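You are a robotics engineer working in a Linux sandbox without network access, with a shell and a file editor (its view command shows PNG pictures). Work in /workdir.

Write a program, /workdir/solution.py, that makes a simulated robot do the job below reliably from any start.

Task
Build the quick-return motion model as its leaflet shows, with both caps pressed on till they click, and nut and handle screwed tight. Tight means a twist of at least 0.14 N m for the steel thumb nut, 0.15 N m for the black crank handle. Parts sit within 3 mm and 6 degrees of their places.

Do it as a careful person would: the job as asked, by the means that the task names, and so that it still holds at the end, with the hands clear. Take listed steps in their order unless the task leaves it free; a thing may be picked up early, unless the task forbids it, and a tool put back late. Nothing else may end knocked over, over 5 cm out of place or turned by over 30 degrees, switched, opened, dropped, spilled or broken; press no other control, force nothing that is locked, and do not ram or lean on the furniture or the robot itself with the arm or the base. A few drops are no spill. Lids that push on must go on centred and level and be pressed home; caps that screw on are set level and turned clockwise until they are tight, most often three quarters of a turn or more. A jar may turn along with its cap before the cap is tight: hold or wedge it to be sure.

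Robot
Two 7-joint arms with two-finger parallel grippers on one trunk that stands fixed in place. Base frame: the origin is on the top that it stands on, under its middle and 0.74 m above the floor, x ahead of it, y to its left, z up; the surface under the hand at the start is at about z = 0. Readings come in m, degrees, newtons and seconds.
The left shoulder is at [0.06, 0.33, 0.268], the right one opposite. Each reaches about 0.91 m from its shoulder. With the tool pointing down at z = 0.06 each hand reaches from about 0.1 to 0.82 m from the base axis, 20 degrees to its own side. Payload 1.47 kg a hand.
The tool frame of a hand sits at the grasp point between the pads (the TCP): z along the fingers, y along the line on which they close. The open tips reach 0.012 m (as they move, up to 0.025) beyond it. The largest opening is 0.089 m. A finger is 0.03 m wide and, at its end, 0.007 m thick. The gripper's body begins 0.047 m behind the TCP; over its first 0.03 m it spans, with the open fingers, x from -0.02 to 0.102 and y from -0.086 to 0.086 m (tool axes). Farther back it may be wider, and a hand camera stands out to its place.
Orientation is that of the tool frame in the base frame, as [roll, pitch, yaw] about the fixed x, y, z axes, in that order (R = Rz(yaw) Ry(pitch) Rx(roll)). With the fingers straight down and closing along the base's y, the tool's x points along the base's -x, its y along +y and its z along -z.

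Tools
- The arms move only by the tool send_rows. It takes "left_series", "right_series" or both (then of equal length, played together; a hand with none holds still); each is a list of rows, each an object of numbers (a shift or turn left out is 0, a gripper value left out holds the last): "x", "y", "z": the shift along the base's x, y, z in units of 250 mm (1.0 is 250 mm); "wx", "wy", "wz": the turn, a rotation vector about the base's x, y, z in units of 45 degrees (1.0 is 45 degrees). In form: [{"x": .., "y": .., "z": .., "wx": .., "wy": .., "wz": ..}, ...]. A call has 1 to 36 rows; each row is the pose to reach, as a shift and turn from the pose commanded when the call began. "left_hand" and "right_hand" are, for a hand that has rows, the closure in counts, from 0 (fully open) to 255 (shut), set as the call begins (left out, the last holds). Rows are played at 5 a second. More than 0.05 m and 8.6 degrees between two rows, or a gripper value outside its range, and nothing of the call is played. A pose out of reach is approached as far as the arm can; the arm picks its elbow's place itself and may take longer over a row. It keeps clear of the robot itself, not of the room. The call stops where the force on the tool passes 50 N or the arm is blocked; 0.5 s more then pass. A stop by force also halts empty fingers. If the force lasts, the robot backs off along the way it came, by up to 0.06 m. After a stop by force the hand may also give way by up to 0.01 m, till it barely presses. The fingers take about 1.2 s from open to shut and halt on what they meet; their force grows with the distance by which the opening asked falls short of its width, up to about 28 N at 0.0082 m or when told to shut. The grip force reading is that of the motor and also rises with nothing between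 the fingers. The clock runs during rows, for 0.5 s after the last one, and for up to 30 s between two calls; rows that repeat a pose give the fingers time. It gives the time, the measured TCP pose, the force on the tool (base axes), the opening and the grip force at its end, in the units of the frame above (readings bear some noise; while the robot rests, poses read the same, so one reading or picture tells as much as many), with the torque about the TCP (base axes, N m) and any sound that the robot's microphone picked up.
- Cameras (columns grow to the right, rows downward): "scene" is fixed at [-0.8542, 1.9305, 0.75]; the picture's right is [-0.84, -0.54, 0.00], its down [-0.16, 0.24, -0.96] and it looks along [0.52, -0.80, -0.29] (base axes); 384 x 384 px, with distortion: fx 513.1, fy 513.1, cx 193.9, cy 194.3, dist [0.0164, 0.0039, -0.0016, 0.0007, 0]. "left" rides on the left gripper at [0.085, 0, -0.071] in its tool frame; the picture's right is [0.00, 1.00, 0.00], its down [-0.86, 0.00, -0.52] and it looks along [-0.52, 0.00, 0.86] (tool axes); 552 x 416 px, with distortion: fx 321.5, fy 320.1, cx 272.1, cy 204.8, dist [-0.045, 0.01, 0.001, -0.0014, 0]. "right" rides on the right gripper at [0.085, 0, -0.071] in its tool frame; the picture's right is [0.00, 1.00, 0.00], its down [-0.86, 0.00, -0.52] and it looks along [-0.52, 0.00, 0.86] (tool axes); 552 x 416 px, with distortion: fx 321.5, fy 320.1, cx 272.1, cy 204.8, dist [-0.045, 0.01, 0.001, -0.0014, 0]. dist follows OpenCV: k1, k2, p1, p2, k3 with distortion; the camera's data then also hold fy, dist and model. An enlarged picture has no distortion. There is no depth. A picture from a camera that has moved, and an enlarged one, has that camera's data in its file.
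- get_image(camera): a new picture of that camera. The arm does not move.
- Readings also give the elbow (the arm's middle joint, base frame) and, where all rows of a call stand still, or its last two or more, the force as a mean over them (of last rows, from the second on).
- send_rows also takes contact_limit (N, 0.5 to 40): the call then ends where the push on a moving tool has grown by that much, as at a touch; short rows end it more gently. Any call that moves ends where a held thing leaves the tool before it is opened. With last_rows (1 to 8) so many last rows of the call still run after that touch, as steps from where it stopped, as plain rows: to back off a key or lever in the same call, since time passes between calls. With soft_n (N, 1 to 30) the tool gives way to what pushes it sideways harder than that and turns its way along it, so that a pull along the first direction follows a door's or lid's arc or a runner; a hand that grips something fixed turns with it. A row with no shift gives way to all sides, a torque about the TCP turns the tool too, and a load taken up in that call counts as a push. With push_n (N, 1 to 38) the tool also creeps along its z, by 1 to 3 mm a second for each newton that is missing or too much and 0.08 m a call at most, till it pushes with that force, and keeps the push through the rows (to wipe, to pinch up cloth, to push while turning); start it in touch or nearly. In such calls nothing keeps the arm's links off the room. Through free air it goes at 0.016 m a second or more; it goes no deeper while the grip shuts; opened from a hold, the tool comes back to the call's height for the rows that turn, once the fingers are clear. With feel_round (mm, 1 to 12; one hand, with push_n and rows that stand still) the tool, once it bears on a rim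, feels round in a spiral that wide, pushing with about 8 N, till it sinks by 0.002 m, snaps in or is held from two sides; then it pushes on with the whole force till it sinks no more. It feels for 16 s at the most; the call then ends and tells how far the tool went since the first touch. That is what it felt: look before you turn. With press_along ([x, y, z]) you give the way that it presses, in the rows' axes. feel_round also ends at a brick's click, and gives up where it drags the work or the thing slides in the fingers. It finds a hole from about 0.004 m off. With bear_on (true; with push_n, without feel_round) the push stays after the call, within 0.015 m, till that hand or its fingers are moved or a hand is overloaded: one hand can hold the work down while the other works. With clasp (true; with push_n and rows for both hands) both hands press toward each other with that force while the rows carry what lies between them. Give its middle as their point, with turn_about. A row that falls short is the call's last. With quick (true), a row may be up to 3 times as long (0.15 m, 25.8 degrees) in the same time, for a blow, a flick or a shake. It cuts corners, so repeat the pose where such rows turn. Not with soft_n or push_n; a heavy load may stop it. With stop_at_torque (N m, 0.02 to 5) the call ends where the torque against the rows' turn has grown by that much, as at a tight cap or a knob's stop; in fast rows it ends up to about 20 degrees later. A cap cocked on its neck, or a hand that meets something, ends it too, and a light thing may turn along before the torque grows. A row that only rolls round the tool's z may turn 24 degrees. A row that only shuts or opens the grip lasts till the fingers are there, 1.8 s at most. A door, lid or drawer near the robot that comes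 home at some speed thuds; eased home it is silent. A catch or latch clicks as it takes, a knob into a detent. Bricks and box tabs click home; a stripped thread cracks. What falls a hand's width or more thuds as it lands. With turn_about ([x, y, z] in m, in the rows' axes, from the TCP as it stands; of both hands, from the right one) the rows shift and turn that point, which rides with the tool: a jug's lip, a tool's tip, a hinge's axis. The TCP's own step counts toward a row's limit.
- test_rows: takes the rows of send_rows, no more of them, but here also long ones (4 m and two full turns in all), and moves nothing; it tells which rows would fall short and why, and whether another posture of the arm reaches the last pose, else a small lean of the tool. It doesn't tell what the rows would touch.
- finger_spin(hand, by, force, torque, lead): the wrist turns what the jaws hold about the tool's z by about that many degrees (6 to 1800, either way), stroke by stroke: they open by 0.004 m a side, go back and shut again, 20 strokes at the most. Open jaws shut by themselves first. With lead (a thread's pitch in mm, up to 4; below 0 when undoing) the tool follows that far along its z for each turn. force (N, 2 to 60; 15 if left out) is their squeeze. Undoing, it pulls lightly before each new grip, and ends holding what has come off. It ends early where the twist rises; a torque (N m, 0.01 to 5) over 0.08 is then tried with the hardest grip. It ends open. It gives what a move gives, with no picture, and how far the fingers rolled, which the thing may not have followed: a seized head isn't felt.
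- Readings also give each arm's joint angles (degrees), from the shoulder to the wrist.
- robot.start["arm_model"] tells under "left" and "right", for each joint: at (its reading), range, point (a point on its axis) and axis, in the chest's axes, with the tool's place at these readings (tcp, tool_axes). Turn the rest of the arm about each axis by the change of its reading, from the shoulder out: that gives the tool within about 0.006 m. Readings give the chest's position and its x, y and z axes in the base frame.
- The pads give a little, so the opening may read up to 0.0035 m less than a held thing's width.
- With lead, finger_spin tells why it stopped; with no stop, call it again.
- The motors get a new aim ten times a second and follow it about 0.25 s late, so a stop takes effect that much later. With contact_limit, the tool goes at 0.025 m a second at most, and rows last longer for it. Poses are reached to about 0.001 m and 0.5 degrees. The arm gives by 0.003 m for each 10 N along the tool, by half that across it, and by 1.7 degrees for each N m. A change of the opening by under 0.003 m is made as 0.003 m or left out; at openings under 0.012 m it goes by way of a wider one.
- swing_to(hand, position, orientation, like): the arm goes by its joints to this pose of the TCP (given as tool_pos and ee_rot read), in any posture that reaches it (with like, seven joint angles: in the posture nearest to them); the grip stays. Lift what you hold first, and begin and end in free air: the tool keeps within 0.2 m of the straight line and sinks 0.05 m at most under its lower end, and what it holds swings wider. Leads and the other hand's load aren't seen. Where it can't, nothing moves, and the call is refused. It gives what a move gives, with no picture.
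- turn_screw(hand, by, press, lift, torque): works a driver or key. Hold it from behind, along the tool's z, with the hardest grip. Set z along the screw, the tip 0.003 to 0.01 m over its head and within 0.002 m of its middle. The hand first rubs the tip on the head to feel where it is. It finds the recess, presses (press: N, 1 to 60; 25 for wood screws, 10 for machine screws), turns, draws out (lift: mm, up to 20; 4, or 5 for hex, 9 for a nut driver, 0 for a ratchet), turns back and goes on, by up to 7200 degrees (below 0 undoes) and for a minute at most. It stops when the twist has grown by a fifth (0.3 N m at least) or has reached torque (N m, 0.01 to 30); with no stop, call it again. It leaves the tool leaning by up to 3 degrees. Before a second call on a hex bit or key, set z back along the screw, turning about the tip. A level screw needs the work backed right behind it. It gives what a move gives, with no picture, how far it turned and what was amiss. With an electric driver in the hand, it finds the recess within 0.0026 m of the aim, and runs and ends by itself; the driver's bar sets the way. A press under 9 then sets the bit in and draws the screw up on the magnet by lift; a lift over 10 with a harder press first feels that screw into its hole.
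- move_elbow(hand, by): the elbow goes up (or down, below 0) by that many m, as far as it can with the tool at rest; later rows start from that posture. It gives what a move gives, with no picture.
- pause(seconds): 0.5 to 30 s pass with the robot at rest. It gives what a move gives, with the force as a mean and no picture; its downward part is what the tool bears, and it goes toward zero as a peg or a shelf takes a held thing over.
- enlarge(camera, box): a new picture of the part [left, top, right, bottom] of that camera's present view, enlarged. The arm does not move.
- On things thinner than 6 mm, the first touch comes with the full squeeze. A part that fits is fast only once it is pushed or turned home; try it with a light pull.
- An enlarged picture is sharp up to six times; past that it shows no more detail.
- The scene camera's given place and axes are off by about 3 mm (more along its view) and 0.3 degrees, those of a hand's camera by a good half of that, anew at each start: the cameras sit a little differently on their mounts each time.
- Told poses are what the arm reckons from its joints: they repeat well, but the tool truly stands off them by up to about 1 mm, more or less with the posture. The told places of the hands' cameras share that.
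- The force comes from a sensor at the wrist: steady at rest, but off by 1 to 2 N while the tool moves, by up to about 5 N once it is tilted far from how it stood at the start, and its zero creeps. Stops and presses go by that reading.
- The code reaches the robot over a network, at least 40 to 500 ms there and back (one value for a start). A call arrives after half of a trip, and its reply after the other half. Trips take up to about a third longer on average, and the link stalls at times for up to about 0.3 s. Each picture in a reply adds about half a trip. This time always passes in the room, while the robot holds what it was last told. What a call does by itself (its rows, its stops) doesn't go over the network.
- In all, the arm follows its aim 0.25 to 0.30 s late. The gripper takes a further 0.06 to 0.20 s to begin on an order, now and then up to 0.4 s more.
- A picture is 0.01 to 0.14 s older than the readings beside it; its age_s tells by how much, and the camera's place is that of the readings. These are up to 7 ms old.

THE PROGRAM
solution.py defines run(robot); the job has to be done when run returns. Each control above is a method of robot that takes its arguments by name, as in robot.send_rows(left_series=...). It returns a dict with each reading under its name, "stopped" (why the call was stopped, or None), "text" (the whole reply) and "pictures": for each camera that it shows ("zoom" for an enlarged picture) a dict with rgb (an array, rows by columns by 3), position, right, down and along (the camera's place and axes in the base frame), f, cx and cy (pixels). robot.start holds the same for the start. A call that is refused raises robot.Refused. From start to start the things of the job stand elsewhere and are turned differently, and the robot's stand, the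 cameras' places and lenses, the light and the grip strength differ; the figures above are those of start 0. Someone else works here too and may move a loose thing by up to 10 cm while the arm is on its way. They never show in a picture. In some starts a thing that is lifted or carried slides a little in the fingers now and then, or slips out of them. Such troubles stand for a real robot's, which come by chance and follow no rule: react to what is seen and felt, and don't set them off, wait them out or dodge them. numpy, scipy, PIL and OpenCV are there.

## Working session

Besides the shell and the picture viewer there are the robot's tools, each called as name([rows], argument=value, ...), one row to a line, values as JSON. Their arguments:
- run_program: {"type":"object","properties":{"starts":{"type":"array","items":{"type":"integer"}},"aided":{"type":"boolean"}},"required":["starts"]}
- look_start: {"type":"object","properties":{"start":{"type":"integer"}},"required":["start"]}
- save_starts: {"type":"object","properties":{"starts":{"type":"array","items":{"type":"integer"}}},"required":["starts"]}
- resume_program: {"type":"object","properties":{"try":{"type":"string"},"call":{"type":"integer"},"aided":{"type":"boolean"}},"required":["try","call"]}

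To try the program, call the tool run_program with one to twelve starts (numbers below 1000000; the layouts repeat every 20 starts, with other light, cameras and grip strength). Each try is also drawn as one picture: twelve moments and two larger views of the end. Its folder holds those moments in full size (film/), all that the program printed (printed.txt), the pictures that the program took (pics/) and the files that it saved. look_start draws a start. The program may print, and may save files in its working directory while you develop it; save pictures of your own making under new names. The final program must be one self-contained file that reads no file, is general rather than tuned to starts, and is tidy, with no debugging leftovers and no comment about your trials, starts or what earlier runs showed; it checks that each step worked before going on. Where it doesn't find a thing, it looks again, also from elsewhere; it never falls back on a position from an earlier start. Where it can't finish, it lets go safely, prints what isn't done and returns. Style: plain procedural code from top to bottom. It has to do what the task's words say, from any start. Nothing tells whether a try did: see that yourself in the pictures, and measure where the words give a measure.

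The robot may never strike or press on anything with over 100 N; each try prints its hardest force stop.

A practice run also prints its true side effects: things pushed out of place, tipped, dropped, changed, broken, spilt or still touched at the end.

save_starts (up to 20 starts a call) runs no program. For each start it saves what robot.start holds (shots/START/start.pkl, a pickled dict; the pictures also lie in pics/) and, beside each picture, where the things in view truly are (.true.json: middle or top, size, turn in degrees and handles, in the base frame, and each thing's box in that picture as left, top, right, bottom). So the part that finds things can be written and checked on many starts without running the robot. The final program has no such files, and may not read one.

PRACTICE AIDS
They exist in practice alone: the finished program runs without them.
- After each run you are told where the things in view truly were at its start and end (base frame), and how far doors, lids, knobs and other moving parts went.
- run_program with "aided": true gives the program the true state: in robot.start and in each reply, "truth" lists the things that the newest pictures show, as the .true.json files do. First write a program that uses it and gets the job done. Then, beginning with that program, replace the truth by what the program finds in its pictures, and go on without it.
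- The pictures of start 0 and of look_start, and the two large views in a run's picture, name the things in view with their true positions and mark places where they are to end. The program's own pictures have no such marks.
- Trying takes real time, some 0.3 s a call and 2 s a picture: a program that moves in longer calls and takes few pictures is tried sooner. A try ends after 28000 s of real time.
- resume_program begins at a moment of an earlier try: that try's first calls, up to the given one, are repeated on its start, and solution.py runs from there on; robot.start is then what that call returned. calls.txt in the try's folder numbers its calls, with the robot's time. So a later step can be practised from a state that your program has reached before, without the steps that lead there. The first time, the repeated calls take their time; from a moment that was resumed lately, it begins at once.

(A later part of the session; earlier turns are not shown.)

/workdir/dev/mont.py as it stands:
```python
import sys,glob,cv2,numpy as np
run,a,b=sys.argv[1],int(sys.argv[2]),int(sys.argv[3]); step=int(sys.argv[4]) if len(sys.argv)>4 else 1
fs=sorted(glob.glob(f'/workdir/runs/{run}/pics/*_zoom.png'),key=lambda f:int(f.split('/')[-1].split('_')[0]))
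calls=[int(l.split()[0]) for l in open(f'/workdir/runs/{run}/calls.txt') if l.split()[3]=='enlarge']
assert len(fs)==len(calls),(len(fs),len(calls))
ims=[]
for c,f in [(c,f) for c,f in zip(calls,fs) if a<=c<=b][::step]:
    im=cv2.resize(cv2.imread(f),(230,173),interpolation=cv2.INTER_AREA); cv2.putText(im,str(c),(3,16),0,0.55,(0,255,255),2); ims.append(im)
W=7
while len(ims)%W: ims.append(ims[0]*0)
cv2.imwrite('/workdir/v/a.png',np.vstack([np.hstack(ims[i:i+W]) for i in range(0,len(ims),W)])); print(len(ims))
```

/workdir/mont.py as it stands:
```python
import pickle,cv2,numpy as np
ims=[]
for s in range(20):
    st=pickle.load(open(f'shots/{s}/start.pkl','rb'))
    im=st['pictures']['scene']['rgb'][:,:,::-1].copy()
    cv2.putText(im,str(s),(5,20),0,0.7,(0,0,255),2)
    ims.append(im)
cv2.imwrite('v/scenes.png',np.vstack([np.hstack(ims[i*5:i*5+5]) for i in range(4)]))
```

View /workdir/runs/075_start216/film.png

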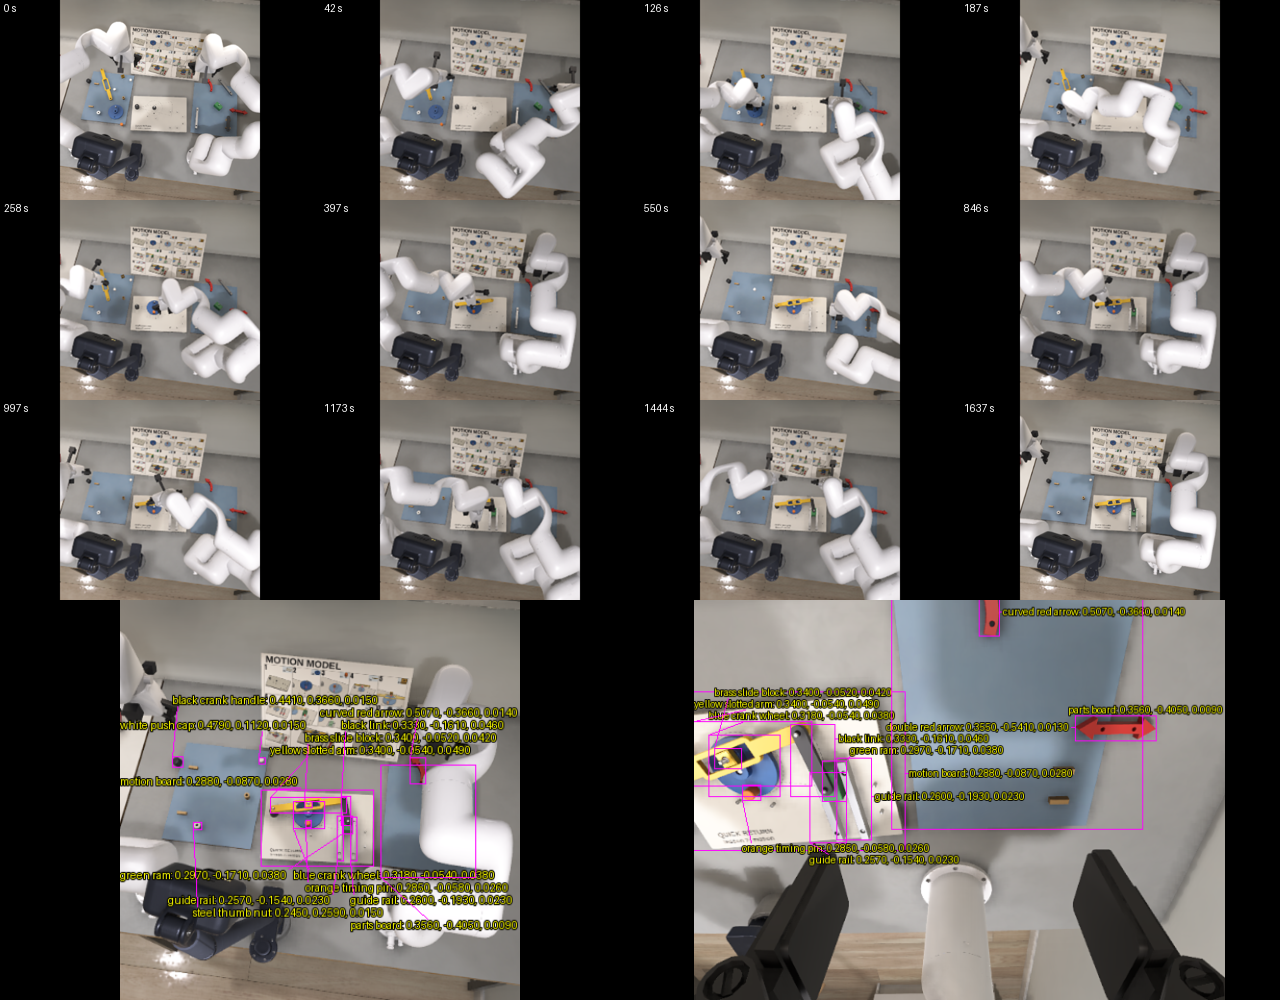

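```bash
cd /workdir; cat runs/075_start216/printed.txt; awk '$4!="enlarge"{printf "%s:%s:%s ",$1,$2,substr($4,1,2)}' runs/075_start216/calls.txt | fold -w 220 | tail -40; ls src dev; wc -l src/*
```

```text
Not fitted: push cap, push cap, crank handle, thumb nut, double arrow, curved arrow
1:3.3:sw 2:5.1:sw 9:13.7:sw 16:20.6:sw 23:26.9:sw 24:29.2:sw 31:41.6:sw 38:47.8:sw 45:54.3:sw 52:60.7:sw 59:67.8:sw 66:104.0:sw 69:107.2:sw 72:112.7:sw 74:115.2:se 75:116.4:sw 76:119.4:se 77:121.5:se 78:123.4:se 79:126.1
:se 80:128.1:se 82:131.7:sw 84:133.9:sw 86:136.7:sw 88:138.7:sw 89:144.8:se 90:146.1:se 91:148.2:se 92:150.4:se 93:151.7:sw 95:153.7:sw 97:157.7:sw 99:160.3:sw 101:167.3:sw 102:170.6:sw 104:173.4:se 105:174.6:sw 106:177.
5:se 107:179.9:se 108:181.7:se 109:184.5:se 110:186.5:se 112:190.2:sw 114:192.3:sw 116:195.3:sw 118:197.3:sw 119:202.4:se 120:205.4:se 121:207.2:se 122:209.1:se 123:211.1:se 124:212.5:sw 126:215.4:sw 128:218.7:sw 133:223
.1:sw 138:230.9:sw 141:233.8:se 142:235.0:sw 143:238.0:se 144:240.4:se 145:242.2:se 146:244.9:se 147:246.2:se 148:248.2:se 149:250.1:se 150:252.1:se 151:254.1:se 152:256.2:sw 157:260.9:sw 162:270.6:sw 165:273.8:se 166:27
5.1:sw 167:278.1:se 168:280.4:se 169:282.3:se 170:285.0:se 171:287.0:se 174:290.8:sw 175:293.7:sw 178:297.4:sw 181:301.2:sw 184:304.7:sw 185:311.2:se 186:313.2:se 187:315.4:se 188:318.6:sw 189:320.8:sw 194:326.3:sw 199:3
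36.9:sw 204:341.7:sw 209:353.6:sw 210:355.8:sw 213:359.8:se 214:360.9:sw 215:363.9:se 216:366.3:se 217:368.1:se 218:370.9:se 219:372.9:se 222:376.1:sw 225:379.0:sw 228:385.6:sw 231:388.5:sw 232:391.5:se 233:394.5:se 234:
397.4:se 235:398.8:se 236:401.0:se 237:403.1:se 238:404.9:sw 242:408.1:sw 246:413.0:sw 248:415.7:sw 250:421.1:sw 252:423.7:se 253:424.9:sw 254:427.9:se 255:430.2:se 256:432.0:se 257:434.8:se 258:436.7:se 260:439.6:sw 262
:441.7:sw 264:445.0:sw 266:447.1:sw 267:452.2:se 268:453.8:se 269:455.8:se 270:457.7:se 271:459.1:sw 273:461.2:sw 275:465.0:sw 278:468.4:sw 283:478.1:sw 286:481.5:se 287:482.8:sw 288:485.7:se 289:487.9:se 290:489.7:se 29
1:492.4:se 292:494.4:se 295:498.6:sw 296:501.4:sw 299:504.2:sw 302:507.8:sw 305:510.5:sw 306:513.2:se 307:516.1:se 308:518.1:se 309:520.0:se 310:522.0:se 311:523.5:sw 314:526.2:sw 317:530.5:sw 320:534.4:sw 323:542.2:sw 3
26:545.5:se 327:546.8:sw 328:549.8:se 329:552.2:se 330:554.0:se 331:556.8:se 332:559.0:se 335:562.4:sw 338:566.1:sw 341:569.8:sw 344:572.6:sw 345:575.1:se 346:578.1:se 347:580.1:se 348:582.1:se 349:584.3:se 350:585.7:sw 
353:588.5:sw 356:593.0:sw 358:596.0:sw 360:601.3:sw 362:603.9:se 363:605.0:sw 364:608.0:se 365:610.1:se 366:611.9:se 367:614.6:se 368:616.8:se 370:620.6:sw 373:623.5:sw 376:626.2:sw 378:628.2:sw 379:633.3:se 380:634.6:se
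 381:636.6:se 382:638.8:se 383:640.3:sw 385:642.5:sw 387:646.9:sw 390:650.2:sw 392:655.1:sw 394:657.8:se 395:659.0:sw 396:661.9:se 397:664.1:se 398:666.0:se 399:668.8:se 400:670.7:se 402:673.8:sw 404:676.8:se 405:678.0:s
w 406:680.1:se 407:683.9:se 408:686.2:se 409:688.6:se 410:691.1:sw 413:693.9:sw 416:702.4:sw 418:704.5:sw 419:706.9:se 420:708.1:sw 421:709.2:sw 422:712.1:se 423:713.2:sw 424:714.4:sw 425:717.2:se 426:718.3:sw 427:719.5:
sw 428:722.1:se 429:723.3:sw 430:724.4:sw 431:726.9:se 432:728.1:sw 433:729.3:sw 434:731.9:se 435:733.1:sw 436:734.3:sw 437:737.1:se 438:738.2:sw 439:741.3:se 441:743.3:sw 442:745.3:se 443:747.5:se 444:748.9:sw 446:752.0
:se 447:753.2:sw 448:755.2:se 449:758.9:se 450:761.3:se 451:763.6:se 452:765.1:sw 455:768.6:sw 458:772.0:sw 460:774.1:sw 461:777.0:se 462:778.2:sw 463:780.1:se 464:781.4:sw 465:784.4:se 466:785.8:se 467:787.7:se 468:789.
6:se 469:790.8:sw 470:792.8:se 471:794.9:se 472:796.8:sw 473:799.0:sw 474:801.1:sw 476:803.2:sw 479:807.6:sw 481:810.3:sw 483:816.3:sw 484:819.8:sw 486:823.2:se 487:824.3:sw 488:827.3:se 489:829.5:se 490:831.2:se 491:834
.0:se 492:836.0:se 494:839.5:sw 495:843.0:sw 496:845.6:se 497:848.0:sw 499:851.0:sw 501:855.3:sw 508:863.5:sw 509:865.3:sw 511:868.0:sw 513:874.8:sw 515:877.5:sw 517:884.4:sw 519:887.0:sw 521:894.1:sw 523:897.0:sw 525:90
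4.2:sw 532:911.0:sw 539:917.4:sw 546:923.7:sw 553:933.8:sw 555:936.2:sw 556:939.4:sw 557:940.7:sw 559:944.8:sw 560:948.0:sw 561:949.4:sw 563:952.1:sw 565:959.3:sw 567:961.9:sw 569:970.0:sw 571:972.3:sw 572:976.0:sw 574:9
84.1:sw 581:990.4:sw 588:997.2:sw 595:1004.2:sw 602:1010.8:sw 609:1017.3:sw 616:1023.3:sw 623:1028.9:sw 630:1035.3:sw 637:1041.8:sw 644:1055.9:sw 646:1060.3:sw 648:1067.6:sw 649:1068.9:sw 651:1072.5:sw 652:1074.5:sw 654:
1081.3:sw 656:1084.1:sw 658:1093.5:sw 659:1095.5:sw 661:1098.3:sw 663:1105.4:sw 670:1113.8:sw 671:1116.3:sw 673:1119.8:sw 675:1128.5:sw 676:1130.6:sw 678:1133.5:sw 680:1140.5:sw 682:1143.4:sw 684:1151.2:sw 685:1153.7:sw 
687:1157.1:sw 689:1164.7:sw 696:1171.4:sw 703:1177.3:sw 704:1179.0:sw 705:1181.5:sw 712:1187.8:sw 719:1197.2:sw 721:1200.0:sw 723:1207.6:sw 724:1210.0:sw 726:1212.5:sw 728:1220.9:sw 729:1223.5:sw 731:1226.0:sw 733:1234.5
:sw 735:1237.6:sw 736:1240.6:sw 738:1249.6:sw 745:1255.8:sw 752:1262.7:sw 759:1269.8:sw 766:1276.5:sw 773:1283.1:sw 780:1289.2:sw 787:1295.1:sw 794:1302.3:sw 801:1309.2:sw 808:1322.9:sw 810:1327.3:sw 812:1334.8:sw 813:13
36.0:sw 815:1339.6:sw 816:1342.4:sw 818:1349.8:sw 820:1352.6:sw 822:1360.1:sw 824:1362.8:sw 826:1369.5:sw 833:1377.6:sw 834:1380.2:sw 835:1382.6:sw 837:1385.2:sw 839:1393.0:sw 840:1395.6:sw 842:1398.3:sw 844:1405.5:sw 84
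6:1408.9:sw 848:1416.7:sw 849:1418.8:sw 851:1421.5:sw 853:1429.7:sw 860:1436.6:sw 867:1442.9:sw 874:1449.2:sw 881:1458.7:sw 883:1461.5:sw 885:1469.4:sw 887:1472.6:sw 888:1476.4:sw 890:1483.3:sw 891:1484.8:sw 892:1487.7:s
w 894:1490.3:sw 896:1498.4:sw 898:1501.0:sw 900:1509.9:sw 907:1516.0:sw 914:1522.8:sw 921:1530.8:sw 928:1537.7:sw 935:1544.4:sw 942:1550.7:sw 949:1557.3:sw 956:1563.8:sw 963:1570.0:sw 970:1584.9:sw 972:1589.4:sw 974:1597
.9:sw 975:1599.1:sw 977:1603.5:sw 978:1605.5:sw 980:1613.7:sw 982:1616.4:sw 984:1625.0:sw 986:1627.6:sw 988:1635.9:sw 989:1637.0:sw dev:
all3.sh
base.py
build.sh
c1.py
c10.py
c2.py
c3.py
c4.py
c5.py
c6.py
c7.py
c8.py
c9.py
cal.py
chk.py
conf.py
conf_insp.py
d1.py
d2.py
d3.py
d4.py
d5.py
drop.py
drop2.py
ed.py
extra_defs.py
grid.py
h1.py
h2.py
i1.py
i2.py
i3.py
i4.py
insp.sh
lg.sh
lib.py
m.py
mock.py
mocklib.py
mon.sh
mont.py
n1.py
n2.py
n3.py
n4.py
n5.py
n6.py
odd.sh
p1.py
p2.py
p3.py
p4.py
p5.py
p6.py
par.py
q1.py
q10.py
q11.py
q12.py
q13.py
q14.py
q15.py
q16.py
q17.py
q18.py
q19.py
q2.py
q20.py
q21.py
q22.py
q23.py
q24.py
q25.py
q26.py
q27.py
q28.py
q29.py
q3.py
q30.py
q4.py
q40.py
q41.py
q42.py
q43.py
q44.py
q45.py
q46.py
q47.py
q5.py
q50.py
q51.py
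q52.py
q53.py
q6.py
q7.py
q8.py
q9.py
r1.py
r2.py
r3.py
r4.py
r5.py
r6.py
s1.py
s2.py
s3.py
s4.py
show.py
sv.py
t_acc.py
t_arrow.py
t_common.py
t_hand.py
t_log.py
t_mast.py
t_survey.py
t_swing.py
t_swing2.py
v1.py
v2.py
v3.py
wrap.py
x_press.py
x_press2.py
x_ref.py

src:
10_geom.py
20_parts.py
30_fit.py
35_search.py
40_arm.py
45_travel.py
50_look.py
55_stock.py
60_grasp.py
65_handle.py
70_job.py
   217 src/10_geom.py
   153 src/20_parts.py
   150 src/30_fit.py
   372 src/35_search.py
   236 src/40_arm.py
   211 src/45_travel.py
   130 src/50_look.py
   271 src/55_stock.py
   245 src/60_grasp.py
   238 src/65_handle.py
   522 src/70_job.py
  2745 total
```

```bash
cd /workdir; python3 dev/mont.py 075_start216 474 524; cat src/55_stock.py
```

```text
28
# ---------------------------------------------------------------- knowing where things are

PARTS = (WHEEL, ARM, RAM, DOUBLE_ARROW, CURVED_ARROW, PIN, BLOCK, RAIL, RAIL, LINK, HANDLE, CAP, CAP, NUT)
SURE = 0.33


def new_cell(robot):
    cell = Record(robot=robot, hands=[new_hand(name, robot.start) for name in ("left", "right")], wall=-450.0,
                  leaflet=pose((515, 0, 0)), leaflet_reach=700.0, middle=0.0, heard="", misses=0, latest=None,
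                  spots=[], shoved=[], cramped=False, cut_short=False, dead_ends={kind.name: [] for kind in PARTS},
                  mast=pose(axes=turn(Z, robot.start.get("head pan, tilt", (0, 0))[0])),
                  board=Record(kind=BOARD, pose=None, placed=False),
                  things=[Record(kind=kind, pose=None, placed=False) for kind in PARTS])
    cell.things.append(cell.board)
    take_readings(cell, robot.start)
    centres, radii, _ = arm_balls(cell.hands[1], cell.hands[1].joints)
    cell.wall = min(cell.wall, (centres[:, 1] - radii).min() - 12)
    return cell


def middle_of(thing):
    return place(thing.pose, thing.kind.model.centre)


def holder_of(cell, thing):
    return next((hand for hand in cell.hands if hand.load is thing), None)


def viewpoint(target, yaw, slant, distance, aim=8.0):
    """The tool's pose for seeing the target from the side given by yaw, aim degrees above the picture's middle."""
    axes = pointing_down(yaw, 31 - aim - slant)
    return pose(target + distance * turn(Z, yaw) @ turn(Y, slant) @ Z - axes @ LENS, axes)


def overview(cell, hand, x, y, yaw=0.0):
    """A list with a picture of the table round a point, or an empty one if the hand can't get there."""
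    if not travel(cell, hand, viewpoint(np.array([x, y, 0]), yaw, 0, 420, 0)):
        return []
    view = photograph(cell, hand, place(pose((x, y, 0), turn(Z, yaw)), [(-230, -200, 0), (210, 200, 0)]), 0, 2.2)
    if hand.calibration < 0.62:
        calibrate(hand, view)
    blank_out_robot(cell, hand, view)
    return [view]


def overviews(cell, spots):
    """Pictures round the spots (x, y, yaw), by the nearer hand and at the given yaw where that can be done."""
    views = []
    for x, y, yaw in spots:
        hands = sorted(cell.hands, key=lambda hand: -y * hand.outward)
        for change, hand in itertools.product((0, -45, 45, -90, 90), hands):
            picture = overview(cell, hand, x, y, yaw + change)
            views += picture
            if picture:
                break
    return views


def on_table(cell, points):
    """Which points lie where a loose part can be: not under the leaflet, the walls or the robot's feet."""
    local = place(inverse(cell.leaflet), points)
    feet = np.min([np.linalg.norm((points - hand.points[0])[:, :2], axis=1) for hand in cell.hands], axis=0)
    return (((local[:, 0] < -7) | (np.abs(local[:, 1]) > cell.leaflet_reach)) & (points[:, 0] > -100) & (feet > 62)
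            & (points[:, 0] < 725) & (points[:, 1] > cell.wall) & (points[:, 1] < cell.middle + 750))


def move_board(cell, frame):
    """Takes a new pose for the motion board; what has been put on it goes along."""
    for thing in cell.things:
        if thing.placed:
            thing.pose = frame @ inverse(cell.board.pose) @ thing.pose
    cell.board.pose = frame


def best_board(kind, views, region):
    """The board of this kind that the views bear out, together or one of them alone; or None."""
    found = candidates([], kind, views, region, 4)
    if not found:
        return None
    if found[0].fit.score < 0.35:
        found += [scored([], kind, shifted(lead.pose, (x, y, 0)), in_sight(lead, views), 0.3)
                  for lead in found[:2] for x, y in itertools.product((-6, 0, 6), repeat=2)]
    best = best_of(found)
    alone = [fit.score for fit in fits_apart(kind, best.pose, in_sight(best, views))]
    return best if best.fit.score > 0.25 or max(alone, default=0) > 0.4 else None


def find_board(cell, views):
    found = best_board(BOARD, views, lambda points: (points[:, 0] > 120) & (points[:, 0] < 560))
    if found is not None:
        move_board(cell, found.pose)
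    return found is not None


def take_stock(cell):
    """Looks over the table and finds the boards, the leaflet and, roughly, the parts."""
    views = []
    for x, yaw, offsets in ((380, 0, (-330, 330, -110, 110)), (320, 25, (-220, 220, 0)), (290, -20, (-130, 130, 0))):
        views += overviews(cell, [(x, y, yaw) for y in offsets])
        if find_board(cell, views):
            break
    else:
        return False
    cell.middle = cell.board.pose[1, 3]
    cell.wall = cell.middle - 630
    views += overviews(cell, [(380, y, 0) for y in cell.middle + np.array([-400, 400]) if abs(y) > 430]
                       + [(290, cell.middle + y, 0) for y in (-430, 430, -190, 190)])
    explain(views, cell.board)
    for side in (-1, 1):
        tray = best_board(TRAY, views, lambda points: (points[:, 0] > 200) & (points[:, 0] < 500)
                          & ((points[:, 1] - cell.middle) * side > 170))
        if tray is not None:
            tray.pose = pose(tray.pose[:3, 3] * (1, 1, 0), turn(Z, heading(tray.pose[:3, 0])))
            for thing in [tray] + fittings_of(tray, views):
                cell.things.append(thing)
                explain(views, thing)
    cell.leaflet, cell.leaflet_reach = find_leaflet(views, cell.middle), LEAFLET_WIDTH / 2 + 12

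    def region(points):
        return (on_table(cell, points) & (points[:, 0] > 120) & (points[:, 0] < 590)
                & (np.abs(points[:, 1] - cell.middle) < 600) & ~over_model(standing(cell), points))

    for least in (0.45, 0.38):
        for kind, parts in itertools.groupby([thing for thing in cell.things if thing.pose is None],
                                             lambda thing: thing.kind):
            for thing, lead in zip(parts, leads(cell, kind, views, region)):
                if min(lead.fit.score, support(kind.model, lead.pose, views).score) > least:
                    thing.pose = lead.pose
                    explain(views, thing)
    for thing in cell.things:
        if thing.pose is None and not follow_leads(cell, thing, views, region):
            locate(cell, thing)
    return True


def leads(cell, kind, views, region):
    """The likeliest poses of such a thing, each at another place; the model and places tried in vain count for less."""
    def promise(lead):
        doubts = sum(np.linalg.norm((middle_of(lead) - spot)[:2]) < 20 for spot in cell.dead_ends[kind.name])
        return lead.fit.score * 0.7 ** (doubts + over_model(standing(cell), middle_of(lead)[None])[0])

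    found = []
    for lead in sorted(candidates(standing(cell), kind, views, region, 8), key=promise, reverse=True):
        if lead.fit.score > 0.12 and all(np.linalg.norm(middle_of(lead) - middle_of(other)) > 12 for other in found):
            found.append(lead)
    return found


def in_sight(thing, views):
    points = place(thing.pose, thing.kind.cloud[::20])
    return [view for view in views if sample(view.free, project(view, points)[0]).mean() > 0.1]


def account_for_others(cell, sought, views):
    """Fits the other known things to the views, and takes those that are borne out off the search."""
    for thing in standing(cell):
        near = in_sight(thing, views) if thing is not sought else []
        if near and not thing.kind.fixed and not thing.placed:
            frame = refine(thing.kind.model, thing.pose, near, (3, 1.5, 0.7),
                           prior=belief(thing.pose, (3, 3, 2), (3, 3, 5)))
            if support(thing.kind.model, frame, near).score < SURE:
                continue
            thing.pose = frame
        if near and (not thing.placed or thing.kind.model.colour == sought.kind.model.colour):
            explain(near, thing)
        elif near:
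            explain_edges(near, thing, screens(cell, thing))


def share_in_view(hand, tool, points):
    """The share of the points that the camera sees past the fingers and the held part."""
    points = place(inverse(tool), points)
    pixels = project(whole_view(hand, np.eye(4)), points)[0]
    rays = (points + np.linspace(0, 0.7, 20)[:, None, None] * (hand.mount[:3, 3] - points)).reshape(-1, 3)
    gaps = box_gaps(hand_boxes(round(hand.width))[:8], rays)
    if hand.load is not None:
        gaps = np.minimum(gaps, box_gaps(hand.load.kind.model.bounds[None], place(inverse(hand.in_hand), rays)))
    return ((gaps.reshape(20, -1).min(0) > 2) & (pixels > 8).all(1) & (pixels < PICTURE - 8).all(1)).mean()


def two_views(cell, options, points, margin, detail):
    """Pictures of the points from two sides, taken from the best of the options: rows of (merit, hand, tool pose)."""
    centre, views = points.mean(0), []
    around = surroundings(standing(cell), centre)
    while options and len(views) < 2:
        _, hand, stop = options.pop(int(np.argmax([option[0] for option in options])))
        if is_free(around, hand, shifted(stop, -6 * Z), 4) and travel(cell, hand, stop):
            views.append(look(cell, hand, points, margin, detail))
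            spreads = [angle_between(camera_of(other, tool)[:3, 3] - centre, views[-1].camera[:3, 3] - centre)
                       for _, other, tool in options]
            options = [(merit + min(spread, 30) / 40 - 0.3 * (other is not hand), other, tool)
                       for spread, (merit, other, tool) in zip(spreads, options) if spread > 12]
    return views


def close_views(cell, points, margin, detail):
    """Pictures of the points from above and from a slant."""
    centre, options = (points.min(0) + points.max(0)) / 2, []
    for hand, yaw, slant, distance in itertools.product(cell.hands, range(-150, 151, 30), (2, 18, 34), (210, 280)):
        away = centre - hand.points[0]
        if np.linalg.norm(away) < 850:
            for aim in (8, 24):
                stop = viewpoint(centre, heading(away) + yaw, slant, distance, aim)
                options.append((2 * share_in_view(hand, stop, points[::1 + len(points) // 16]) - (hand.load is not None)
                                - abs(yaw) / 400 - slant / 200 - distance / 300 - aim / 100
                                - np.linalg.norm(away) / 1000,
                                hand, stop))
    return two_views(cell, options, points, margin, detail)


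def recognise(cell, thing, views):
    """The best fit of the part near its expected place; a small one that fits badly is tried leaning to all sides."""
    kind, things, centre = thing.kind, standing(cell), middle_of(thing)
    found = candidates(things, kind, views, lambda points: np.linalg.norm((points - centre)[:, :2], axis=1) < 34, 6)
    best = best_of(found + [fitted(things, kind, thing.pose, views[0], views, 20)])
    for shift in (5, 2) if kind.model.radius < 25 else ():
        leans = itertools.product([turn(Z, angle) for angle in range(0, 360, 45) if best.fit.score < 0.45], kind.rests)
        frames = [pose(middle_of(best), side) @ pose(-shift * X, turn(Y, 35) @ rest) @ pose(-kind.model.centre)
                  for side, rest in leans]
        best = best_of([best] + [scored(things, kind, frame, views, 20) for frame in frames])
    return best


def inspect(cell, thing):
    """Looks closely where the part is thought to be, and again if it lies otherwise; tells if it is there."""
    for _ in range(3):
        centre, views = middle_of(thing), close_views(cell, place(thing.pose, thing.kind.cloud[::10]), 32, 3.5)
        if not views:
            return False
        account_for_others(cell, thing, views)
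        best = recognise(cell, thing, views)
        gain = np.mean([fit.edges for fit in fits_apart(thing.kind, best.pose, views)]) / max(best.fit.edges, 0.1)
        if best.fit.score * max(gain, 1) < SURE:
            return False
        thing.pose = best_twin(thing.kind, best.pose, views)
        if np.linalg.norm(middle_of(thing) - centre) < 12:
            break
    sunk = -height_over_floor(standing(cell), thing.kind, thing.pose)
    if 0.5 < sunk < 3:
        thing.pose = shifted(thing.pose, (sunk - 0.5) * Z)
    return True


def follow_leads(cell, thing, views, region):
    """Inspects the places where the views suggest that the part is; tells whether it was at one of them."""
    for lead in leads(cell, thing.kind, views, region)[:4]:
        thing.pose = lead.pose
        if inspect(cell, thing):
            explain(views, thing)
            return True
        cell.dead_ends[thing.kind.name].append(middle_of(lead))
    thing.pose = None
    return False


def locate(cell, thing):
    """Measures where a loose part is; looks ever more widely if it isn't where it was last seen."""
    last = thing.pose
    if last is not None and inspect(cell, thing):
        return True
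    x, y = (380, cell.middle) if last is None else place(last, thing.kind.model.centre)[:2]
    for spots in ([(np.clip(x + 30, 270, 480), y, 0)],
                  [(380, cell.middle + y, 0) for y in (-400, -140, 140, 400)],
                  [(x, cell.middle + y, yaw) for x, yaw in ((290, 30), (500, -30)) for y in (-420, -210, 0, 250, 520)]):
        views, thing.pose = overviews(cell, spots), None
        account_for_others(cell, thing, views)
        if follow_leads(cell, thing, views, functools.partial(on_table, cell)):
            return True
    return False
```

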